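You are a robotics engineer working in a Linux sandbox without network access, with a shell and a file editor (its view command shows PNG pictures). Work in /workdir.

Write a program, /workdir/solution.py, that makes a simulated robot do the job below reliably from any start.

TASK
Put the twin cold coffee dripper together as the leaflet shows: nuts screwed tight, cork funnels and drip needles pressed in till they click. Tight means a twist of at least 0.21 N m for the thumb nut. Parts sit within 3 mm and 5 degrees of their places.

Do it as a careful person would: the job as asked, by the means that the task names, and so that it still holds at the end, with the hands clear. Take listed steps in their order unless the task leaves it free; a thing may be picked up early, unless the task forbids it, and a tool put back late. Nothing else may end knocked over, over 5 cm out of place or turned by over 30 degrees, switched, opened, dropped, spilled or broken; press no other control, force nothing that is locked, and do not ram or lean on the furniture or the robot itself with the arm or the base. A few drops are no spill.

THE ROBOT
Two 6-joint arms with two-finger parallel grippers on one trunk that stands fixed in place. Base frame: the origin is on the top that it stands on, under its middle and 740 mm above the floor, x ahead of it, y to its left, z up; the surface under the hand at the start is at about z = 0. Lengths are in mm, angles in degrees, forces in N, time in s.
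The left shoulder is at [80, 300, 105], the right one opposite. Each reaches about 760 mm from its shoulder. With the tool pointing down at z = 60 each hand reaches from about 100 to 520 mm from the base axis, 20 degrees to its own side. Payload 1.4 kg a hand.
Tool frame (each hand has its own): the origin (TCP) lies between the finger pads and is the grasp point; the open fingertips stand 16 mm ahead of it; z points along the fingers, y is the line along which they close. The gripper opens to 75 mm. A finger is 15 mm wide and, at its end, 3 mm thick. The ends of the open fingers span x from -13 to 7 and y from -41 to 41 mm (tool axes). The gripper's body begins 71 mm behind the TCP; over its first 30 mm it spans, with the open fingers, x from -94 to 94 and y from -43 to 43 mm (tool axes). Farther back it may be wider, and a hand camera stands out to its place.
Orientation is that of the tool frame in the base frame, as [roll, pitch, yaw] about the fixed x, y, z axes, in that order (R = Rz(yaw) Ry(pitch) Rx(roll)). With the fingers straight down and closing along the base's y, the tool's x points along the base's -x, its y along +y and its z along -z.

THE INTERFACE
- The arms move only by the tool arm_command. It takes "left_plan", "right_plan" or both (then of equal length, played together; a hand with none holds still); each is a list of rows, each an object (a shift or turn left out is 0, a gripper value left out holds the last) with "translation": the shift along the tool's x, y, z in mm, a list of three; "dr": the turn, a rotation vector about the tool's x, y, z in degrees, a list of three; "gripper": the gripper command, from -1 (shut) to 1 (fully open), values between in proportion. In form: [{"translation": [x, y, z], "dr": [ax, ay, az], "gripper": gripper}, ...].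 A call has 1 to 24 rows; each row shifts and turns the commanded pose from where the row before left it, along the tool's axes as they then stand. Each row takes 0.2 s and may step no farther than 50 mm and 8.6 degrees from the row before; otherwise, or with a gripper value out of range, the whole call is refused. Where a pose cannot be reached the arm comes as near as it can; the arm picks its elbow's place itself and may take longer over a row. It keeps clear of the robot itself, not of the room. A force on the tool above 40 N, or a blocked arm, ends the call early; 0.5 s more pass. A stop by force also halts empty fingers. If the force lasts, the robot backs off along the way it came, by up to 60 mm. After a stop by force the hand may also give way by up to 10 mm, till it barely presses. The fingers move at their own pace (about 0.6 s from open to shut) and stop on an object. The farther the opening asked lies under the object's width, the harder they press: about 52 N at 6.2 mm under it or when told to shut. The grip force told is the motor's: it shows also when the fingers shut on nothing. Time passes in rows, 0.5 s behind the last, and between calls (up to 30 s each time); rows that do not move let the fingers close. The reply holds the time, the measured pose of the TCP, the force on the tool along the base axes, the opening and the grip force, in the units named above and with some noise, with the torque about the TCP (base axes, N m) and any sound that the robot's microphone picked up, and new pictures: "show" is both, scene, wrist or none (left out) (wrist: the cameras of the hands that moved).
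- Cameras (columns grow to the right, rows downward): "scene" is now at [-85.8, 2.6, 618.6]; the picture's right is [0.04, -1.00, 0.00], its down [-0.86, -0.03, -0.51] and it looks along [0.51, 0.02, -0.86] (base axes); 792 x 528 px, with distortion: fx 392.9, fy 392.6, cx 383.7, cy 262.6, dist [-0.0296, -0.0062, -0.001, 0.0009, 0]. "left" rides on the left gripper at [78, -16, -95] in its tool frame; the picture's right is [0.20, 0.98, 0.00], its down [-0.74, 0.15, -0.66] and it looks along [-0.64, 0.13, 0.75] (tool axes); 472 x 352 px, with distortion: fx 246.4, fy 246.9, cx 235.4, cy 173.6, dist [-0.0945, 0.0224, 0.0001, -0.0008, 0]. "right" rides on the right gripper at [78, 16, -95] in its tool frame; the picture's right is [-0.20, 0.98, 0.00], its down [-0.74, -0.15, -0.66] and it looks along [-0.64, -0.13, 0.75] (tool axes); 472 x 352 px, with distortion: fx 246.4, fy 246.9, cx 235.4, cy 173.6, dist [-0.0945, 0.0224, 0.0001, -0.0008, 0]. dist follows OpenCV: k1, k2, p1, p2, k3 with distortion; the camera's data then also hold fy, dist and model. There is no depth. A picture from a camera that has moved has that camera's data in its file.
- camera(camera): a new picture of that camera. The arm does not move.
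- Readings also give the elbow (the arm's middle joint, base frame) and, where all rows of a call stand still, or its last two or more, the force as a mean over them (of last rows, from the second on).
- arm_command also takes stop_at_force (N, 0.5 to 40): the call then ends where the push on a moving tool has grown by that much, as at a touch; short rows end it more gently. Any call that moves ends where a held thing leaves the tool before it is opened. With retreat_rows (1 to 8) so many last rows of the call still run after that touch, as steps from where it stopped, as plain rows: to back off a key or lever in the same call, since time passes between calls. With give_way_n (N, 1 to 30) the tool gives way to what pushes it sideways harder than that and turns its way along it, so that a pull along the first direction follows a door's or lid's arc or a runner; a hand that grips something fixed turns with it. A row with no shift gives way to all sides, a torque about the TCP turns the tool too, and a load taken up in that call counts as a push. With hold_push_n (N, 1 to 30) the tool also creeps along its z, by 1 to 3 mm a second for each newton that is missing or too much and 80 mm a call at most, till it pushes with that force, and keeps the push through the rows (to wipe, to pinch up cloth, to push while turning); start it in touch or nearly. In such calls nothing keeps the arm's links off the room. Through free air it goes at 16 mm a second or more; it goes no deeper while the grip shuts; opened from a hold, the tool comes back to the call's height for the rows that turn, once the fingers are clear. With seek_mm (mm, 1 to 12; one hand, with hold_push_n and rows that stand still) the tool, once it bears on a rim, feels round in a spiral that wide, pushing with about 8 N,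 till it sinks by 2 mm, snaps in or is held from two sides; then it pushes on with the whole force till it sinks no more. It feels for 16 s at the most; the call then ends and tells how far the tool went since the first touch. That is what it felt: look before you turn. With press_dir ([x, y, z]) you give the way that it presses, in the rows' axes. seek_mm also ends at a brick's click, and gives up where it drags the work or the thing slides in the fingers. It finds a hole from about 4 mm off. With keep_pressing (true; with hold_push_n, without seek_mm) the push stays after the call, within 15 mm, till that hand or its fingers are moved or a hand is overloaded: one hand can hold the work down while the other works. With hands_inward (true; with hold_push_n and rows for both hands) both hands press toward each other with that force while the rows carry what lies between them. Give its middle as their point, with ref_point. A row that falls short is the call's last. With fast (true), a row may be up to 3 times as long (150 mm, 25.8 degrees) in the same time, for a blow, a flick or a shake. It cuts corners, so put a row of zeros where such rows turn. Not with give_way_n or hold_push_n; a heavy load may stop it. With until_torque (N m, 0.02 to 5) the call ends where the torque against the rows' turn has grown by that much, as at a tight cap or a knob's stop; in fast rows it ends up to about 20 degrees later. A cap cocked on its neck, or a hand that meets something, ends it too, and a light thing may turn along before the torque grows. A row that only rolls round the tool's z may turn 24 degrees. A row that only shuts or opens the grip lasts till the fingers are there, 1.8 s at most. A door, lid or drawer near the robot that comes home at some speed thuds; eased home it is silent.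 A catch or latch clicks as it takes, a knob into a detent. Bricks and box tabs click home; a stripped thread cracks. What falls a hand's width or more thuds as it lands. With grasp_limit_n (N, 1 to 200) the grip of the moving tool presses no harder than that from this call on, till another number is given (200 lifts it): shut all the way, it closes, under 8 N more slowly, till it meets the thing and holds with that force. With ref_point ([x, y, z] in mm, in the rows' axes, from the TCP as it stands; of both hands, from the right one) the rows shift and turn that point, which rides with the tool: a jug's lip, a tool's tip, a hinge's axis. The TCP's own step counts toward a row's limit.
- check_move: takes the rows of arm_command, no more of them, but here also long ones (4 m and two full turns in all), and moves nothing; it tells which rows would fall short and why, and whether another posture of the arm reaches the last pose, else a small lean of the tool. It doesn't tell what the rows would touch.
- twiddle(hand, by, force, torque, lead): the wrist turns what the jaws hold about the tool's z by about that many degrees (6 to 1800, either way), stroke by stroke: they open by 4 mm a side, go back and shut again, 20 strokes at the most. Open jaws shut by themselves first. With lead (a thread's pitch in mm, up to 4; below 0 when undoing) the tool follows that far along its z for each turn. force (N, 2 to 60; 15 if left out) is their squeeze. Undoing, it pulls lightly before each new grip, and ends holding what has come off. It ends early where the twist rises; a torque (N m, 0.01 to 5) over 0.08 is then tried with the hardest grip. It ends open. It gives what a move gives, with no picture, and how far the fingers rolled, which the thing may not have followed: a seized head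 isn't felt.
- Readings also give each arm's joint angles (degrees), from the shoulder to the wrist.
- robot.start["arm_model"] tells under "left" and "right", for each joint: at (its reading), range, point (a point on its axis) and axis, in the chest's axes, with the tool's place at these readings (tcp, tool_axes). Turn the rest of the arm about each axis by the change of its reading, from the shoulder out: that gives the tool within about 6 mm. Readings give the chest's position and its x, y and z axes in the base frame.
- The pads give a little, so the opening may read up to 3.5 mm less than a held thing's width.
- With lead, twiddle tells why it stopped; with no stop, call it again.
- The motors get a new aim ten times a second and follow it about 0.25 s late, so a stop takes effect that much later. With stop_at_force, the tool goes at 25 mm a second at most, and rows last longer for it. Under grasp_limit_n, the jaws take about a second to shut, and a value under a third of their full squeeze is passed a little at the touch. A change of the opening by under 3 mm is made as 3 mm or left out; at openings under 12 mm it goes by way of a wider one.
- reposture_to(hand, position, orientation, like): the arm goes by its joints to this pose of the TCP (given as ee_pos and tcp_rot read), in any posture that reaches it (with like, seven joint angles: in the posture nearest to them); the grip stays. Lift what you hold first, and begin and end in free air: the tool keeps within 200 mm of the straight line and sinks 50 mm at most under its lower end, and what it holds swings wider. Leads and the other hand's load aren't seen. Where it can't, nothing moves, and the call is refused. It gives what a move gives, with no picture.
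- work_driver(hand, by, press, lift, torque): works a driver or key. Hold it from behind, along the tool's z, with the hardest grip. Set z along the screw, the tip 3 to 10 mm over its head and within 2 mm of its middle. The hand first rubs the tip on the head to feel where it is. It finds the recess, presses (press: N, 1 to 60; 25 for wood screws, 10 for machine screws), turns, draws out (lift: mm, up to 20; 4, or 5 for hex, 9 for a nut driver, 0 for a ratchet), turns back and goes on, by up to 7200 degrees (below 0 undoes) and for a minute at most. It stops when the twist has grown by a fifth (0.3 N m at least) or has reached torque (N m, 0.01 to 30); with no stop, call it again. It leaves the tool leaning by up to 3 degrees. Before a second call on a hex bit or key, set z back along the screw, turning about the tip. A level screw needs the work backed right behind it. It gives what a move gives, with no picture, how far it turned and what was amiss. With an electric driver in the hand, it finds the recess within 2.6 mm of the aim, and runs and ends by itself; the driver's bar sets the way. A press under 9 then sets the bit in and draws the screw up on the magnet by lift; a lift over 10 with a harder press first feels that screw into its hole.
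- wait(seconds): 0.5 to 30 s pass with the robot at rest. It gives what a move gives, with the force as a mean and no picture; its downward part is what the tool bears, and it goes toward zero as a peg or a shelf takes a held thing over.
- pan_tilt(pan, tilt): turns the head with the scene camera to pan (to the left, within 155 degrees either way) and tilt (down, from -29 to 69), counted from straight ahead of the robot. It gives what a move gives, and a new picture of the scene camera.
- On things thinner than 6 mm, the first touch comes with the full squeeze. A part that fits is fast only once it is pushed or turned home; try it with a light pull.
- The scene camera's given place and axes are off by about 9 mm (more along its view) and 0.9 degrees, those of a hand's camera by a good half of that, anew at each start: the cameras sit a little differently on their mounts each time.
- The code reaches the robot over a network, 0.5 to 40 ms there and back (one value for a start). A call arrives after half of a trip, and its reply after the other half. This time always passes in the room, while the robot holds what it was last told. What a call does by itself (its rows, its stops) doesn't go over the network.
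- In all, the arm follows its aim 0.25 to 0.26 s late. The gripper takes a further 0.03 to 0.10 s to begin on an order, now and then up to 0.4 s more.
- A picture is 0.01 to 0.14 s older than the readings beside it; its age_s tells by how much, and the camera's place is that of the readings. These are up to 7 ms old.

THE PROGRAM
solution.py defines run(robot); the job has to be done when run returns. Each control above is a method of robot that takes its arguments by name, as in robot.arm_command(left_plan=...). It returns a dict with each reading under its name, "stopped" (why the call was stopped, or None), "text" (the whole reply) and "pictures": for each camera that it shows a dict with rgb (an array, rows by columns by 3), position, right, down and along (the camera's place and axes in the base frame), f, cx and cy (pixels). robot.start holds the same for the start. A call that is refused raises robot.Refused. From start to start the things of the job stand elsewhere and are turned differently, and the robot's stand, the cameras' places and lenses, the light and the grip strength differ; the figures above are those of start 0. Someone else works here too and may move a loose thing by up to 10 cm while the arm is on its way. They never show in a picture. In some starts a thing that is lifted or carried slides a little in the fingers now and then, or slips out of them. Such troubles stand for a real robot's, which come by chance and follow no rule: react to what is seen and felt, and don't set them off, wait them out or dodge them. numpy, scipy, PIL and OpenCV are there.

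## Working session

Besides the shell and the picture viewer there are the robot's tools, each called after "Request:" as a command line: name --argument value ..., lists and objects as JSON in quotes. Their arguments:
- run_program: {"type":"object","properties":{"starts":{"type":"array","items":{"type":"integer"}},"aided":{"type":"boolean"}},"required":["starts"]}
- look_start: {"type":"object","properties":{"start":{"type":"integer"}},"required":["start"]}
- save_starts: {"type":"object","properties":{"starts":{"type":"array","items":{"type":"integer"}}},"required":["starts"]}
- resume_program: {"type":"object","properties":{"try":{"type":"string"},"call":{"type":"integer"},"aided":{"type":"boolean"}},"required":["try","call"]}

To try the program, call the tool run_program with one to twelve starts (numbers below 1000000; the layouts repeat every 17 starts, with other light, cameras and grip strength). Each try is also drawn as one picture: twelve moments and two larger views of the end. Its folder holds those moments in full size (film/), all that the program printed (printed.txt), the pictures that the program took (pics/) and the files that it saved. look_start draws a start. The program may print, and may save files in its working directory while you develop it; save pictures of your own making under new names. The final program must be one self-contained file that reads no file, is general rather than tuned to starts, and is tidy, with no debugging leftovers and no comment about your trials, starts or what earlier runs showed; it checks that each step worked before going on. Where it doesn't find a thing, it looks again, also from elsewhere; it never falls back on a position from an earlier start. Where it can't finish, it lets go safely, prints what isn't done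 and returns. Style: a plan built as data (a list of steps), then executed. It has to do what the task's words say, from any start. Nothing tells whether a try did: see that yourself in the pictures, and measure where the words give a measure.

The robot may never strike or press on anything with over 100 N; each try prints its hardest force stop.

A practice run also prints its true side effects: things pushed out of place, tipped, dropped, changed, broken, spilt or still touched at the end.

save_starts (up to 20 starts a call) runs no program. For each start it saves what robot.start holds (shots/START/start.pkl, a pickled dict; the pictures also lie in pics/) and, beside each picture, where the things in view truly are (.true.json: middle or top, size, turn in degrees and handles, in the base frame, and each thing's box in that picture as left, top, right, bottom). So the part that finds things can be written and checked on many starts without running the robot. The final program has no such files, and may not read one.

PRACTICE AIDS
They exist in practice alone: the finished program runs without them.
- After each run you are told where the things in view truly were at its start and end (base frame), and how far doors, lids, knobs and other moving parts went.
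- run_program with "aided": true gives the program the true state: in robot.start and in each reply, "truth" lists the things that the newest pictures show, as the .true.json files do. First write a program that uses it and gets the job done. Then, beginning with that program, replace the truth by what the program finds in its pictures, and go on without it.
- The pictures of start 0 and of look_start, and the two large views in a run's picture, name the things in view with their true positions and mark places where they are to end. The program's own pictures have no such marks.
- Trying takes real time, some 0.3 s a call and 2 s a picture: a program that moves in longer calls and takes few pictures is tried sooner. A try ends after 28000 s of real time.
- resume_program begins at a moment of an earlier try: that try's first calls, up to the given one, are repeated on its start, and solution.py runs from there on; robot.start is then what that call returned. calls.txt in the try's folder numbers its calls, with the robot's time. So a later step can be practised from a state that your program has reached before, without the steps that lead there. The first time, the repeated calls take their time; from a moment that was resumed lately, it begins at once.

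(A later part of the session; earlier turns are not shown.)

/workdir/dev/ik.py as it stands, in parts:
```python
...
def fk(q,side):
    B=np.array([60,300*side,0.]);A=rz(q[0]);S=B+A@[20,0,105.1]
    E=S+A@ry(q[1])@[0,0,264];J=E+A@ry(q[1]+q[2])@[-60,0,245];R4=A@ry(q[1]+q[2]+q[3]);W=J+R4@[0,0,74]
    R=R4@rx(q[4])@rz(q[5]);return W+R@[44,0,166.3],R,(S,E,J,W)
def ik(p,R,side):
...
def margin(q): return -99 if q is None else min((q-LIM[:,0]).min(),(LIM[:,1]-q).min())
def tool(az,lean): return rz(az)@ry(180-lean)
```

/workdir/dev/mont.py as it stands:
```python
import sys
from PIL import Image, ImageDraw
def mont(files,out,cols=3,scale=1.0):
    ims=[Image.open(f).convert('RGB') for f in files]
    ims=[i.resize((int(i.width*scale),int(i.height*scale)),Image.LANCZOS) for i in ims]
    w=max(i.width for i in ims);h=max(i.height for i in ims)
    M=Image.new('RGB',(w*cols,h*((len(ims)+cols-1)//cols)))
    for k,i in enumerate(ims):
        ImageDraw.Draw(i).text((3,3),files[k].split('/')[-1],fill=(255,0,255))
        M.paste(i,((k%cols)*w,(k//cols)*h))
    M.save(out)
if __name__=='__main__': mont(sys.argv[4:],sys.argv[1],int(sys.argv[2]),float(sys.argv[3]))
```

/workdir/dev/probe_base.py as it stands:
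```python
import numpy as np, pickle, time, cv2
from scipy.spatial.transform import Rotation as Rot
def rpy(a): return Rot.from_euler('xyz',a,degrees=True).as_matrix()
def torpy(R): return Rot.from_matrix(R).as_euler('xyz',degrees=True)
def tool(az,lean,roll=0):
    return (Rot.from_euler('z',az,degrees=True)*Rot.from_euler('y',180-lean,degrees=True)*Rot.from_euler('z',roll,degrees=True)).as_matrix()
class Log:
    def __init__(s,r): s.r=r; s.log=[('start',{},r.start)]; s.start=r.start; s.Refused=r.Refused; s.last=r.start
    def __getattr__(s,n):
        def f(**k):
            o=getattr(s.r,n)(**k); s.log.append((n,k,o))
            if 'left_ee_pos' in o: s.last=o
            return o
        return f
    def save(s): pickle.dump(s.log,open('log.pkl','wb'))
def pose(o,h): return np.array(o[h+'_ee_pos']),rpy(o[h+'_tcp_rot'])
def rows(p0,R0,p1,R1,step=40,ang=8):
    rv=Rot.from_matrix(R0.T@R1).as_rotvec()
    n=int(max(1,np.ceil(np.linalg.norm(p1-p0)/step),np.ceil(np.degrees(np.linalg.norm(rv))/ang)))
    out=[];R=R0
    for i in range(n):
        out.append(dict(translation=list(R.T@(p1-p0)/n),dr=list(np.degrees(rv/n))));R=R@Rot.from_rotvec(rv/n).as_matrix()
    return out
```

View /tmp/a.png

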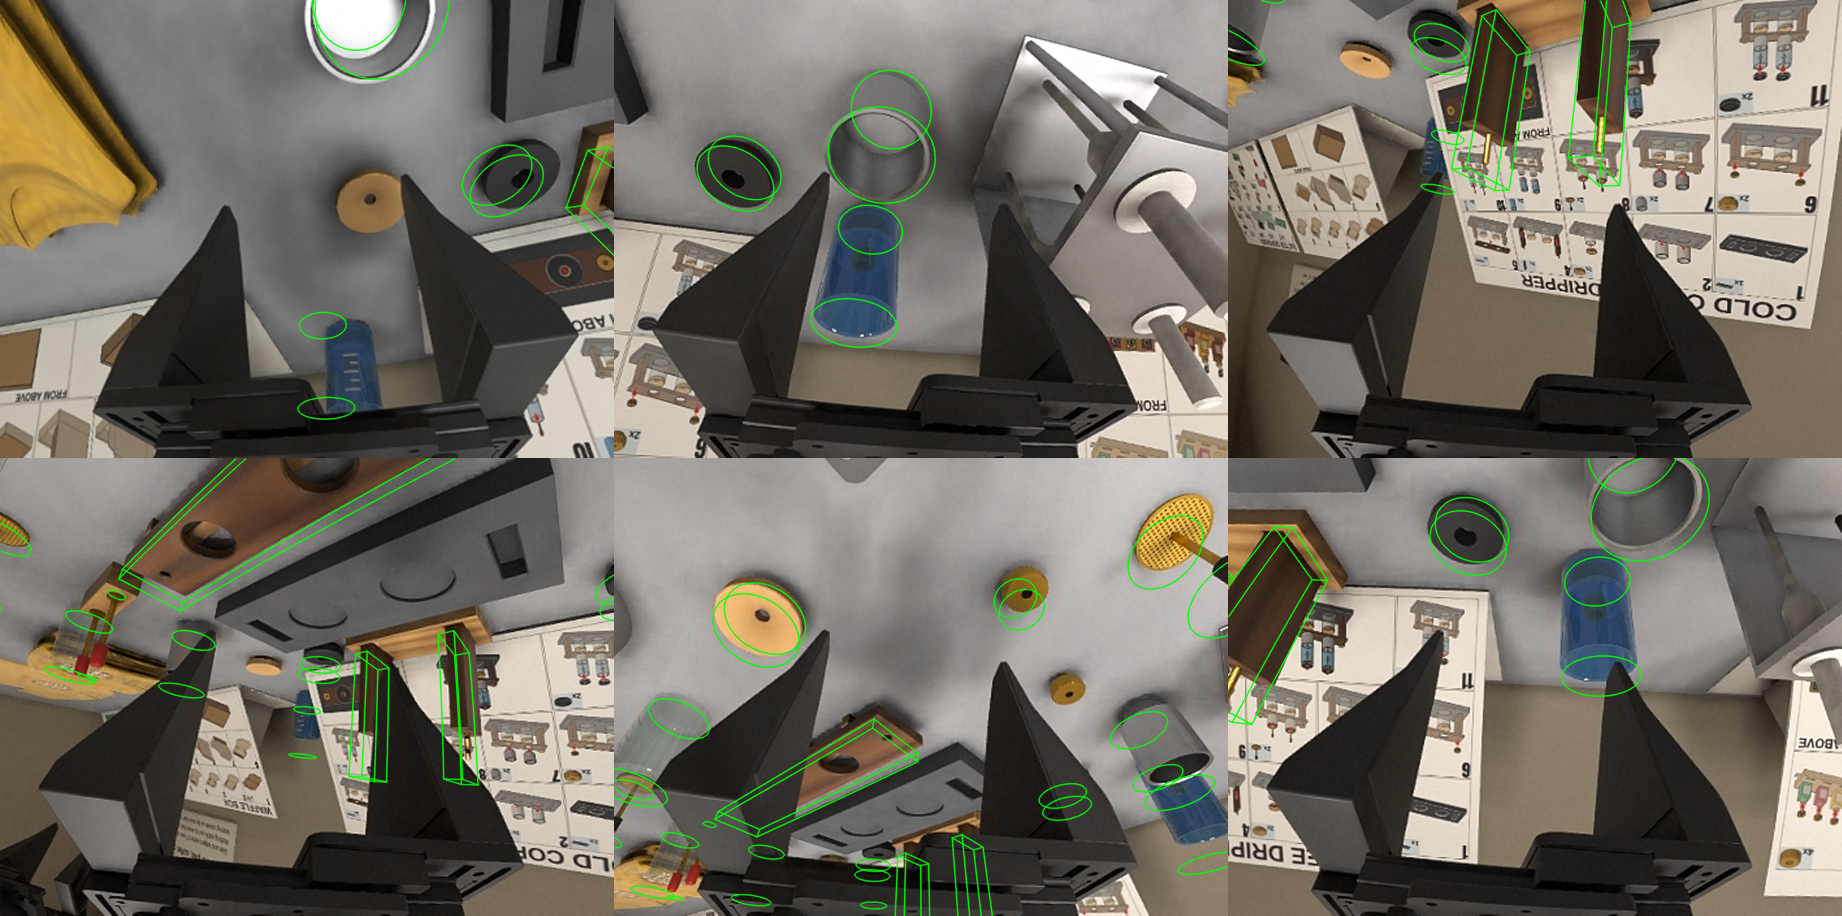

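View /tmp/b.png

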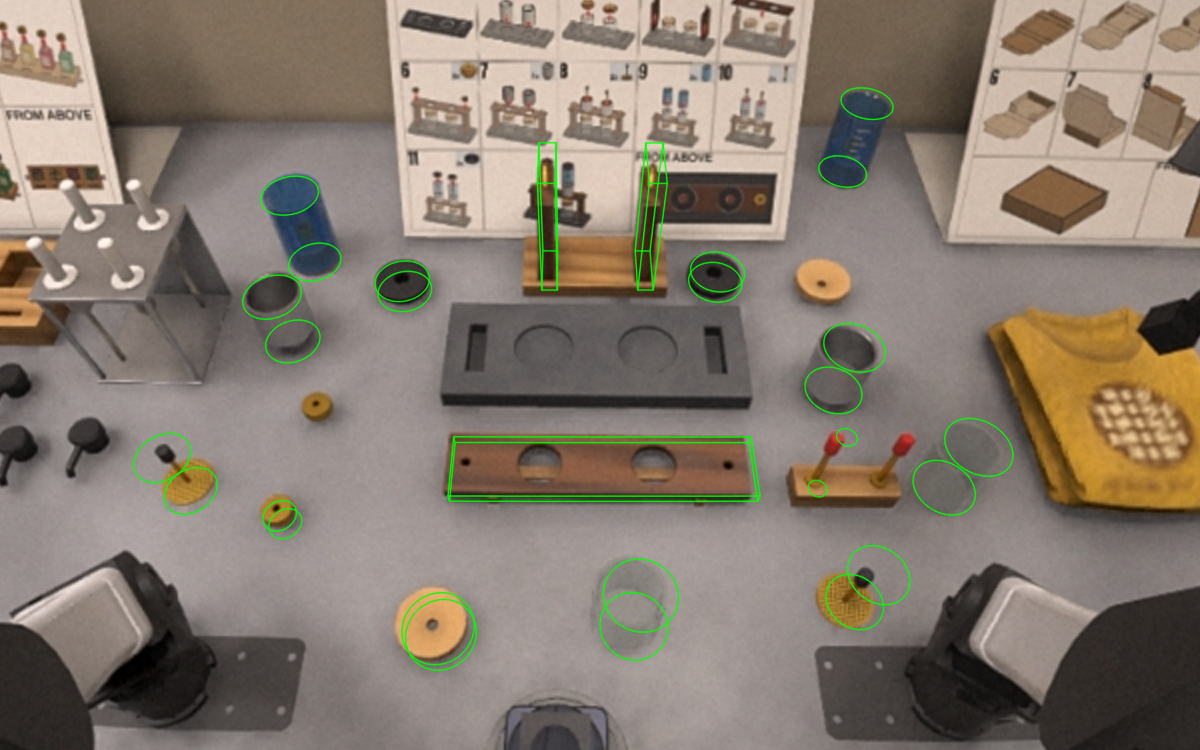

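```bash
cd /workdir; cat dev/probe_base.py > dev/probe_lib.py; cat dev/ik.py >> dev/probe_lib.py; cat >> dev/probe_lib.py <<'EOF'
SIDE={'left':1,'right':-1}
class Mover:
    def __init__(s,r): s.r=r; s.cmd={h:pose(r.start,h) for h in SIDE}
    def send(s,h,poses,**k):
        p,R=s.cmd[h];rs=[]
        for p1,R1 in poses:
            rs+=rows(p,R,p1,R1,45,8.3);p,R=p1,R1
        show=k.pop('show','none');grip=k.pop('grip',None)
        if grip is not None: rs[0]['gripper']=grip
        rs+=[dict(translation=[0,0,0])]
        while rs:
            o=s.r.arm_command(**{h+'_plan':rs[:24]},show=show if len(rs)<=24 else 'none',**k);rs=rs[24:]
            if o['stopped']: print('STOP',o['stopped']); s.cmd[h]=pose(o,h); return o
        s.cmd[h]=(p,R);return o
    def joint(s,h,*targets,**k):
        sd=SIDE[h];q0=ik(*s.cmd[h],sd);poses=[]
        for p,R in targets:
            q1=ik(np.array(p,float),R,sd);assert margin(q1)>0,(p,q1)
            n=int(np.ceil(max(np.abs(q1-q0).max()/5,1)))
            poses+=[fk(q0+(q1-q0)*(i+1)/n,sd)[:2] for i in range(n)];q0=q1
        return s.send(h,poses,**k)
    def line(s,h,*targets,**k): return s.send(h,[(np.array(p,float),R) for p,R in targets],**k)
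CAMR={'left':np.array([[0.20,0.98,0],[-0.74,0.15,-0.66],[-0.64,0.13,0.75]]).T,'right':np.array([[-0.20,0.98,0],[-0.74,-0.15,-0.66],[-0.64,-0.13,0.75]]).T}
CAMT={'left':np.array([78,-16,-95.]),'right':np.array([78,16,-95.])}
def aim(h,target,dist,az,lean,up=0.2):
    R=tool(az,lean);d=CAMR[h]@[0,-up,1];d/=np.linalg.norm(d)
    return np.array(target)-R@(CAMT[h]+d*dist),R
EOF
cat dev/probe_lib.py > solution.py; cat >> solution.py <<'EOF'
L=[((365,20,24),230,-130,-35),((365,85,24),200,-140,-30),((365,20,24),190,-125,-35),((245,30,22),190,-140,-35),((245,85,22),190,-140,-35),
   ((106,101,16),160,-180,-35),((113,-52,72),170,-180,-35),((200,244,16),160,-100,0),((398,277,68),170,-100,-35),((506,275,95),160,-90,-35),((464,172,16),170,-100,-35),((231,335,30),190,-90,-20)]
def run(robot):
    r=Log(robot);m=Mover(r)
    try:
        m.joint('right',([330,-300,250],tool(0,40)),([300,-450,300],tool(-30,60)))
        m.joint('left',([330,300,250],tool(0,40)),([300,450,300],tool(30,60)))
        r.pan_tilt(pan=0,tilt=55)
        h='left'
        def visit(h,t,d,az,lean,up=0.2):
            best=None
            for da in sorted(range(-60,61,5),key=abs):
                p,R=aim(h,t,d,az+da,lean,up)
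                if margin(ik(p,R,SIDE[h]))>3: break
            else: print('no',t);return
            q=ik(p,R,SIDE[h]); 
            def high(q):
                q=q.copy()
                while fk(q,SIDE[h])[0][2]<230: q[1]-=2
                return fk(q,SIDE[h])[:2]
            o=m.joint(h,high(ik(*m.cmd[h],SIDE[h])),high(q),(p,R),show='wrist')
            print(len(r.log)-1,t,p.round(),az+da,lean,o[h+'_ee_pos'],o[h+'_tcp_rot'])
        for a in L: visit(h,*a)
        for a in [((106,101,8),175,-85,32),((113,-52,36),175,-85,40),((464,172,8),180,-15,30),((398,277,34),180,-5,40),((490,20,125),170,-35,45),((245,60,17),175,-65,35),((600,0,200),230,-30,35),((600,-60,130),330,-30,30)]: visit(h,*a)
        m.joint('left',([330,150,300],tool(-30,50)),([300,450,300],tool(30,60)))
        h='right'
        for a in [((230,-240,70),170,20,30),((230,-240,96),170,100,-35),((339,-254,68),170,100,-35),((365,-145,24),200,130,-35),((365,-80,24),200,130,-35),((490,-80,125),170,30,45),((365,-30,24),300,40,10),((365,-30,24),300,40,20),((365,-30,24),250,0,20),((365,-30,24),250,80,20)]: visit(h,*a)
        m.joint('right',([300,-150,300],tool(30,60)))
        m.joint('left',([300,250,300],tool(-30,60)))
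        for az,lean in ((90,90),(0,90),(45,90),(40,40)):
            try:
                m.joint('right',([330,-60,280],tool(az,lean-.5)))
                m.joint('left',([300,90,330],tool(-85,40)) if margin(ik(np.array([300,90,330]),tool(-85,40),1))>1 else ([300,90,330],tool(-75,48)),show='both')
            except AssertionError as e: print(e)
    finally: r.save()
EOF
python3 - <<'EOF'
exec(open('solution.py').read())
for t,d,az,lean in L:
    for da in sorted(range(-60,61,5),key=abs):
        p,R=aim('left',t,d,az+da,lean)
        if margin(ik(p,R,1))>3: print(t,p.round(),az+da,ik(p,R,1).round());break
    else: print('no',t)
print(ik(np.array([300,90,330]),tool(-75,48),1))
EOF
```

```text
(365, 20, 24) [334.   7. 129.] -145 [-66.  33.  74.  80. -34.  77.]
(365, 85, 24) [345.  73. 102.] -140 [-58.  22.  94.  69. -30.  81.]
(365, 20, 24) [343.   2.  90.] -135 [-64.  43.  66.  83. -33.  67.]
(245, 30, 22) [221.  14.  88.] -140 [-81.  31.  87.  81. -30.  54.]
(245, 85, 22) [221.  69.  88.] -140 [-79.  19. 104.  75. -30.  56.]
(106, 101, 16) [ 80. 101.  52.] -180 [-119.    4.  132.   63.  -30.   56.]
(113, -52, 72) [ 86. -51. 118.] -180 [-107.   25.   88.   78.  -33.   70.]
(200, 244, 16) [200. 244.  60.] -100 [-37. -23. 137.  65.   0.  63.]
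(398, 277, 68) [393. 251. 114.] -100 [-30.  24.  91.  78. -33.  66.]
(506, 275, 95) [497. 251. 131.] -110 [-24.  37.  66.  79. -35.  85.]
(464, 172, 16) [454. 147.  62.] -110 [-38.  47.  66.  79. -33.  68.]
(231, 335, 30) [228. 324. 101.] -90 [-24. -16. 130.  75. -18.  65.]
[-28.90576025  -2.32708364  65.61684042  79.10745504  32.37253642
  34.80662809]
```

Request:
run_program --starts '[0]'

```text
start 0: the program crashed; ended at 50 s after 13 calls; force stops 0; side effects: none; picture: runs/003_start0/film.png
truly, at the start (base frame, mm): dripper shelf middle [245.0, -30.0, 17.0], turned -90.0 degrees; dripper leg middle [490.0, 20.0, 76.0], turned -90.0 degrees; coffee flask middle [113.0, -52.0, 36.0], turned -65.0 degrees; grounds cup middle [398.0, 277.0, 34.0], turned -13.0 degrees; mesh filter middle [231.0, 335.0, 30.0], turned 12.0 degrees; water tank middle [506.0, 275.0, 48.0], turned -175.0 degrees; tank lid middle [464.0, 172.0, 8.0], turned 104.0 degrees; dripper leg middle [490.0, -80.0, 76.0], turned -90.0 degrees; coffee flask middle [235.0, -333.0, 36.0], turned -85.0 degrees; grounds cup middle [339.0, -254.0, 34.0], turned -24.0 degrees; mesh filter middle [132.0, -232.0, 30.0], turned -8.0 degrees; water tank middle [653.0, -326.0, 48.0], turned -99.0 degrees; tank lid middle [477.0, -155.0, 8.0], turned -170.0 degrees; cork funnel middle [106.0, 101.0, 8.0], turned 166.0 degrees; thumb nut middle [200.0, 244.0, 8.0], turned -12.0 degrees; drip needle middle [230.0, -217.0, 52.0], turned 90.0 degrees
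truly, at the end (base frame, mm): dripper shelf middle [245.0, -30.0, 17.0], turned -90.0 degrees; dripper leg middle [490.0, 20.0, 76.0], turned -90.0 degrees; coffee flask middle [113.0, -52.0, 36.0], turned -65.0 degrees; grounds cup middle [398.0, 277.0, 34.0], turned -13.0 degrees; water tank middle [506.0, 275.0, 48.0], turned -175.0 degrees; tank lid middle [464.0, 172.0, 8.0], turned 104.0 degrees; dripper leg middle [490.0, -80.0, 76.0], turned -90.0 degrees; coffee flask middle [235.0, -333.0, 36.0], turned -85.0 degrees; grounds cup middle [339.0, -254.0, 34.0], turned -24.0 degrees; mesh filter middle [132.0, -232.0, 30.0], turned -8.0 degrees; water tank middle [653.0, -326.0, 48.0], turned -99.0 degrees; tank lid middle [477.0, -155.0, 8.0], turned -170.0 degrees; cork funnel middle [106.0, 101.0, 8.0], turned 166.0 degrees; drip needle middle [230.0, -217.0, 52.0], turned 90.0 degrees; cork funnel middle [471.0, -270.0, 8.0], turned 28.0 degrees; thumb nut middle [307.0, 231.0, 8.0], turned -82.0 degrees
5 (365, 20, 24) [334.   7. 129.] -145 -35 [333.5, 7.8, 133.1] [179.3, -35.1, 35.4]
6 (365, 85, 24) [345.  73. 102.] -140 -30 [345.6, 73.5, 103.4] [179.5, -30.5, 40.2]
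7 (365, 20, 24) [343.   2.  90.] -135 -35 [343.3, 1.8, 95.6] [179.1, -35.1, 45.4]
8 (245, 30, 22) [221.  14.  88.] -140 -35 [221.8, 13.6, 91.5] [178.9, -35.2, 40.3]
9 (245, 85, 22) [221.  69.  88.] -140 -35 [222.0, 68.7, 90.5] [179.7, -35.3, 40.2]
11 (106, 101, 16) [ 80. 101.  52.] -180 -35 [79.7, 94.3, 81.6] [173.9, -35.6, 2.9]
13 (113, -52, 72) [ 86. -51. 118.] -180 -35 [99.8, -25.7, 233.9] [157.1, -27.6, 12.5]
Traceback (most recent call last):
  File "solution.py", line 96, in run
    for a in L: visit(h,*a)
                ~~~~~^^^^^^
  File "solution.py", line 94, in visit
    o=m.joint(h,high(ik(*m.cmd[h],SIDE[h])),high(q),(p,R),show='wrist')
  File "solution.py", line 64, in joint
    q1=ik(np.array(p,float),R,sd);assert margin(q1)>0,(p,q1)
                                         ^^^^^^^^^^^^
AssertionError: (array([135.55005013, 292.18734761, 231.02770505]), array([ 1.43015775e+02, -1.59966958e+01,  1.45079607e+02,  1.40917088e+02,
       -1.75874181e-14, -1.16984225e+02]))
```

```bash
cd /workdir; python3 - <<'EOF'
import pickle
log=pickle.load(open('runs/003_start0/log.pkl','rb'))
for i in (10,11,12,13):
    n,k,o=log[i]; print(i,o['stopped'],[l for l in o['text'].split('\n') if not l.startswith(('right','chest','head','left_'))])
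print(list(o.keys()))
EOF
python3 dev/mont.py /tmp/a.png 3 1.4 $(ls runs/003_start0/pics/*_left.png | sed -n 2,7p)
```

```text
10 None ['clock: 39.4', "left joints allow a turn about the tool's z of: [60.0, -220.0]"]
11 None ['clock: 42.4', "left hand out of reach, approached as far as the arm can: row 12 (row 12: the arm would meet the robot's body; short by 5.0 mm and 2.0 degrees)", "left joints allow a turn about the tool's z of: [60.0, 0.0]"]
12 None ['clock: 47.7', "left joints allow a turn about the tool's z of: [50.0, -210.0]"]
13 None ['clock: 50.2', "left hand out of reach, approached as far as the arm can: row 10 (row 10: the arm would meet the robot's body; short by 23.0 mm and 4.0 degrees)", "left joints allow a turn about the tool's z of: [30.0, 0.0]", 'the left forearm leant on something, up to 4 N']
['stopped', 'text', 'clock', 'left_ee_pos', 'left_tcp_rot', 'left_contact_force', 'left_moment', 'left_grip_width', 'left_gripper_force', 'left_joint angles', 'left_elbow', 'left hand out of reach, approached as far as the arm can', 'right_ee_pos', 'right_tcp_rot', 'right_contact_force', 'right_moment', 'right_grip_width', 'right_gripper_force', 'right_joint angles', 'right_elbow', "left joints allow a turn about the tool's z of", 'the left forearm leant on something, up to 4 N', 'chest position', 'chest axes', 'head pan, tilt', 'pictures']
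```

View /tmp/a.png

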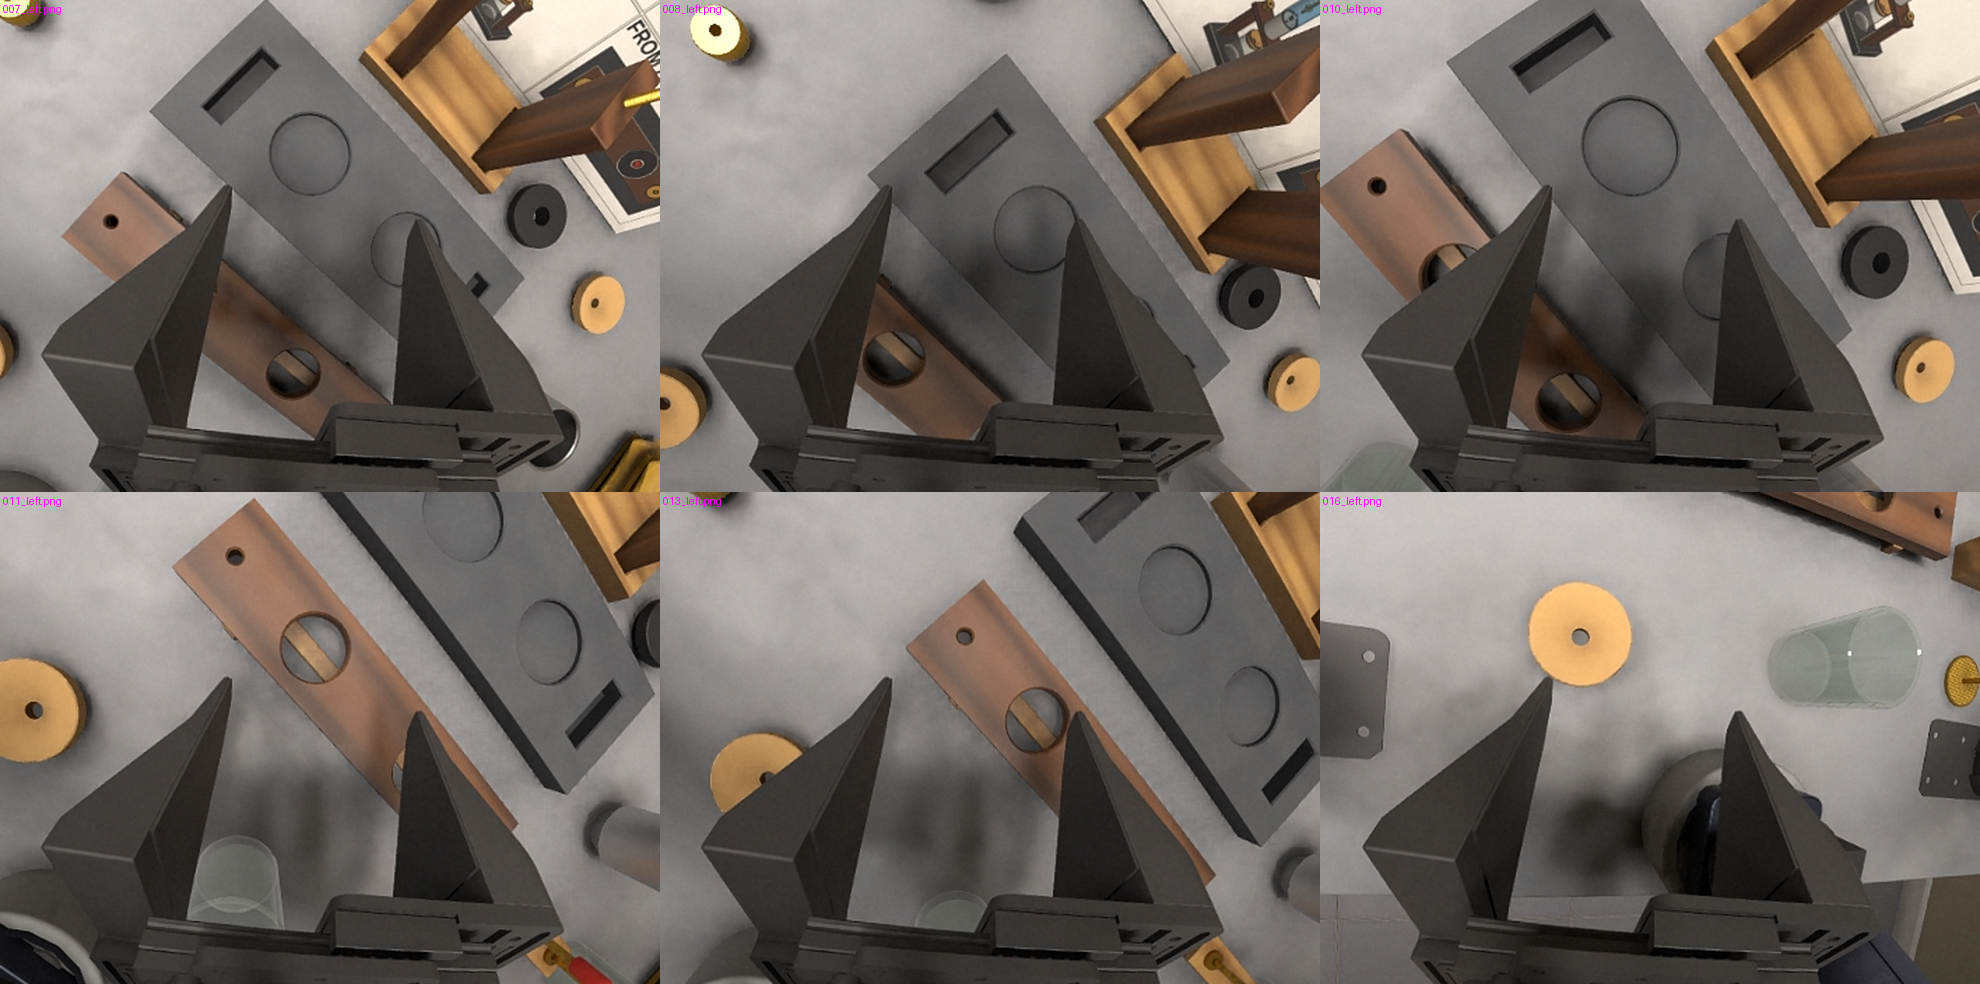

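```bash
cd /workdir; python3 - <<'EOF'
s=open('dev/probe_lib.py').read()
s=s.replace("if o['stopped']: print('STOP',o['stopped']);","if o['stopped'] or 'out of reach' in o['text']: print('STOP',o['stopped'],[l for l in o['text'].split('\\n') if 'reach' in l]);")
open('dev/probe_lib.py','w').write(s)
s=open('solution.py').read()
body=s[s.index('L=[((365'):]
body=body.replace("((106,101,16),160,-180,-35),((113,-52,72),170,-180,-35),","")
body=body.replace("""                while fk(q,SIDE[h])[0][2]<230: q[1]-=2
""","""                while fk(q,SIDE[h])[0][2]<230:
                    if q[2]>110: q[2]-=2
                    else: q[1]-=2
""")
open('solution.py','w').write(open('dev/probe_lib.py').read()+body)
EOF
```

```text
(no output)
```

Request:
run_program --starts '[0]' --aided true

```text
start 0: the program ran to its end; ended at 167 s after 47 calls; force stops 0; side effects: none; picture: runs/004_start0/film.png
truly, at the start (base frame, mm): dripper shelf middle [245.0, -30.0, 17.0], turned -90.0 degrees; dripper leg middle [490.0, 20.0, 76.0], turned -90.0 degrees; coffee flask middle [113.0, -52.0, 36.0], turned -65.0 degrees; grounds cup middle [398.0, 277.0, 34.0], turned -13.0 degrees; mesh filter middle [231.0, 335.0, 30.0], turned 12.0 degrees; water tank middle [506.0, 275.0, 48.0], turned -175.0 degrees; tank lid middle [464.0, 172.0, 8.0], turned 104.0 degrees; dripper leg middle [490.0, -80.0, 76.0], turned -90.0 degrees; coffee flask middle [235.0, -333.0, 36.0], turned -85.0 degrees; grounds cup middle [339.0, -254.0, 34.0], turned -24.0 degrees; mesh filter middle [132.0, -232.0, 30.0], turned -8.0 degrees; water tank middle [653.0, -326.0, 48.0], turned -99.0 degrees; tank lid middle [477.0, -155.0, 8.0], turned -170.0 degrees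; cork funnel middle [106.0, 101.0, 8.0], turned 166.0 degrees; thumb nut middle [200.0, 244.0, 8.0], turned -12.0 degrees; drip needle middle [230.0, -217.0, 52.0], turned 90.0 degrees
truly, at the end (base frame, mm): dripper shelf middle [245.0, -30.0, 17.0], turned -90.0 degrees; dripper leg middle [491.0, 20.0, 76.0], turned -90.0 degrees; coffee flask middle [113.0, -52.0, 36.0], turned -65.0 degrees; grounds cup middle [398.0, 277.0, 34.0], turned -13.0 degrees; mesh filter middle [231.0, 335.0, 30.0], turned 12.0 degrees; water tank middle [506.0, 275.0, 48.0], turned -175.0 degrees; tank lid middle [464.0, 172.0, 8.0], turned 104.0 degrees; dripper leg middle [490.0, -80.0, 76.0], turned -90.0 degrees; coffee flask middle [235.0, -333.0, 36.0], turned -85.0 degrees; grounds cup middle [339.0, -254.0, 34.0], turned -24.0 degrees; mesh filter middle [132.0, -232.0, 30.0], turned -8.0 degrees; water tank middle [653.0, -326.0, 48.0], turned -99.0 degrees; tank lid middle [477.0, -155.0, 8.0], turned -170.0 degrees; cork funnel middle [106.0, 101.0, 8.0], turned 166.0 degrees; thumb nut middle [200.0, 244.0, 8.0], turned -12.0 degrees; drip needle middle [230.0, -217.0, 52.0], turned 90.0 degrees
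5, 85, 24) [345.  73. 102.] -140 -30 [345.7, 72.3, 104.8] [178.9, -30.3, 40.7]
7 (365, 20, 24) [343.   2.  90.] -135 -35 [342.9, 2.9, 95.4] [179.4, -35.2, 45.5]
8 (245, 30, 22) [221.  14.  88.] -140 -35 [222.3, 12.9, 91.8] [178.7, -35.0, 40.3]
9 (245, 85, 22) [221.  69.  88.] -140 -35 [221.8, 69.0, 90.7] [179.7, -35.3, 40.3]
10 (200, 244, 16) [200. 244.  60.] -100 0 [201.4, 242.6, 63.0] [179.3, -0.5, 79.8]
11 (398, 277, 68) [393. 251. 114.] -100 -35 [391.9, 249.5, 120.0] [179.2, -35.2, 80.3]
12 (506, 275, 95) [497. 251. 131.] -110 -35 [497.1, 249.1, 137.1] [178.8, -35.0, 70.8]
13 (464, 172, 16) [454. 147.  62.] -110 -35 [457.8, 136.2, 113.7] [170.2, -33.2, 74.8]
15 (231, 335, 30) [228. 324. 101.] -90 -20 [230.5, 323.1, 103.0] [179.4, -20.1, 90.1]
STOP None ["left hand out of reach, approached as far as the arm can: row 23 (row 23: the arm would meet the robot's body; short by 7.0 mm and 1.0 degrees)"]
16 (106, 101, 8) [102. 137.  53.] -85 32 [113.8, 98.8, 120.8] [176.1, 42.0, 92.6]
17 (113, -52, 36) [108. -10.  75.] -85 40 [108.1, -10.5, 74.2] [-179.8, 40.5, 95.0]
18 (464, 172, 8) [426. 180.  57.] -15 30 [426.5, 182.1, 58.7] [-179.9, 30.1, 165.0]
19 (398, 277, 34) [351. 279.  75.] -5 40 [354.2, 282.4, 70.8] [-179.9, 39.6, 175.0]
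20 (490, 20, 125) [456.  43. 159.] -35 45 [454.8, 45.5, 157.1] [-179.8, 45.0, 145.3]
21 (245, 60, 17) [228.  94.  60.] -65 35 [227.2, 94.8, 59.2] [-179.7, 34.9, 115.1]
no (600, 0, 200)
no (600, -60, 130)
STOP None ["right hand out of reach, approached as far as the arm can: row 16 (row 16: the arm would meet the robot's body; short by 29.0 mm and 5.0 degrees)"]
24 (230, -240, 70) [ 201. -250.  113.] 20 30 [212.3, -247.4, 140.8] [179.8, 35.1, -160.1]
26 (230, -240, 96) [ 209. -223.  142.] 140 -35 [206.3, -219.8, 141.0] [179.9, -34.3, -40.4]
27 (339, -254, 68) [ 334. -228.  114.] 100 -35 [334.6, -225.9, 115.0] [179.8, -35.0, -79.6]
28 (365, -145, 24) [ 343. -125.   99.] 130 -35 [342.2, -124.6, 100.0] [179.8, -34.5, -50.1]
29 (365, -80, 24) [343. -60.  99.] 130 -35 [345.2, -59.7, 95.9] [179.6, -34.6, -49.7]
31 (490, -80, 125) [ 455. -100.  159.] 30 45 [454.3, -98.6, 158.4] [-179.7, 45.0, -149.7]
32 (365, -30, 24) [283. -81. 175.] 40 10 [283.9, -81.7, 171.1] [-179.9, 9.7, -139.9]
33 (365, -30, 24) [264. -97. 157.] 40 20 [265.6, -96.7, 154.2] [-180.0, 19.4, -140.1]
34 (365, -30, 24) [283. -21. 124.] 0 20 [282.9, -23.0, 121.8] [-179.8, 19.4, -179.9]
36 (365, -30, 24) [ 342. -110.  124.] 80 20 [341.7, -106.8, 123.1] [179.9, 19.8, -100.0]
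```

```bash
cd /workdir; ls runs/004_start0/pics/*.png | xargs -n1 basename | tr '\n' ' '; F=($(ls runs/004_start0/pics/*_left.png)); python3 dev/mont.py /tmp/a.png 3 1.3 ${F[@]:7:9}; F=($(ls runs/004_start0/pics/*_right.png)); python3 dev/mont.py /tmp/b.png 3 1.3 ${F[@]:1:9}
```

```text
000_left.png 000_right.png 000_scene.png 004_scene.png 007_left.png 008_left.png 010_left.png 011_left.png 013_left.png 014_left.png 016_left.png 017_left.png 019_left.png 022_left.png 025_left.png 026_left.png 028_left.png 029_left.png 031_left.png 035_right.png 038_right.png 039_right.png 041_right.png 042_right.png 045_right.png 047_right.png 048_right.png 050_right.png 053_right.png 058_left.png 058_scene.png 061_left.png 061_scene.png 063_left.png 063_scene.png 065_left.png 065_scene.png 
```

View /tmp/a.png

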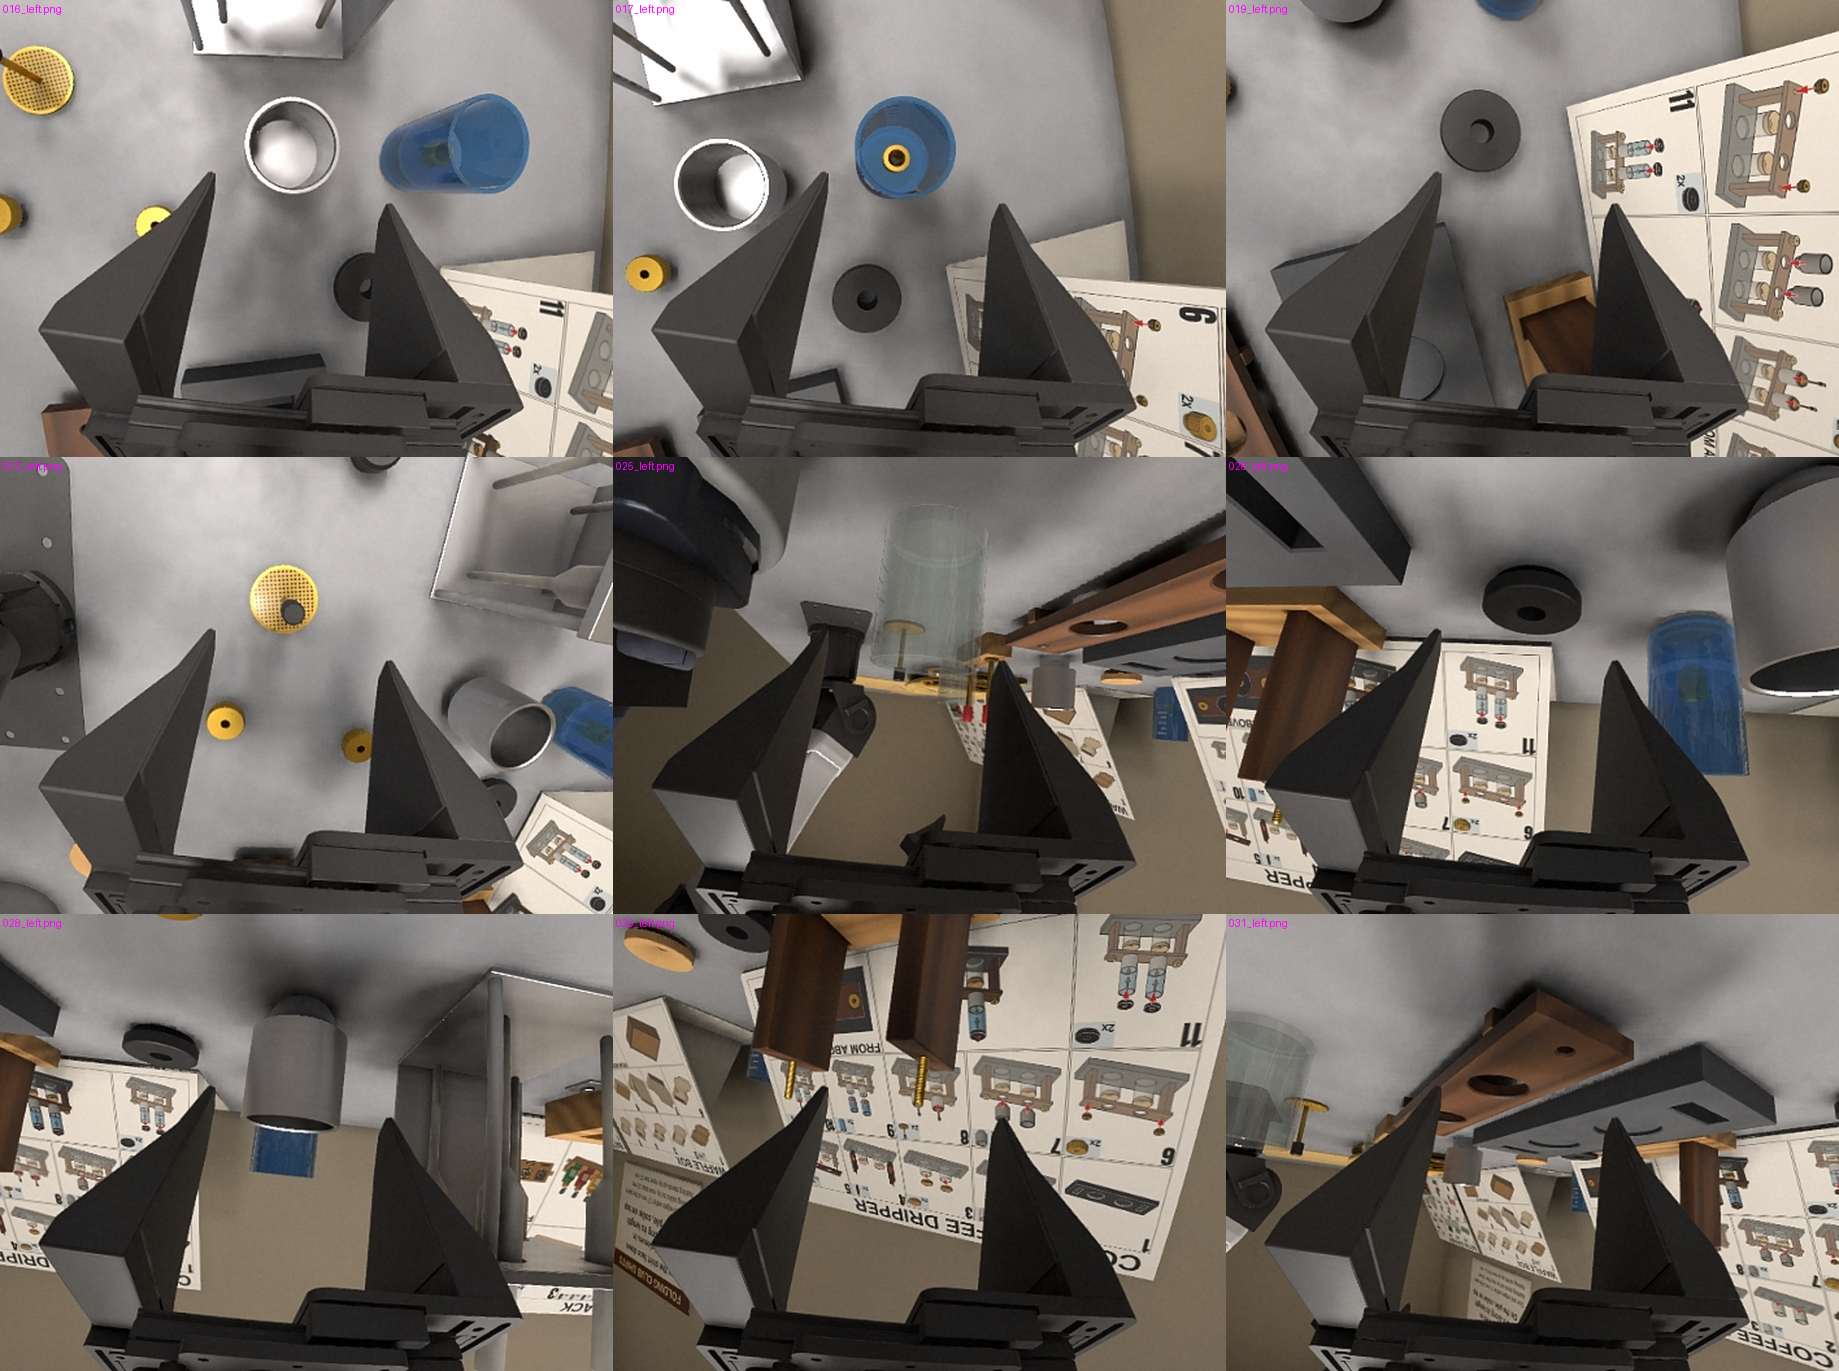

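```bash
cd /workdir; P=runs/004_start0/pics; python3 dev/mont.py /tmp/a.png 3 1.2 $P/035_right.png $P/038_right.png $P/058_left.png $P/061_left.png $P/063_left.png $P/065_left.png; python3 - <<'EOF'
from PIL import Image
M=Image.new('RGB',(1600,560))
for i,n in enumerate(['058','061']):
    M.paste(Image.open(f'/workdir/runs/004_start0/pics/{n}_scene.png').crop((250,0,650,280)).resize((800,560),Image.LANCZOS),(800*i,0))
M.save('/tmp/b.png')
EOF
```

```text
(no output)
```

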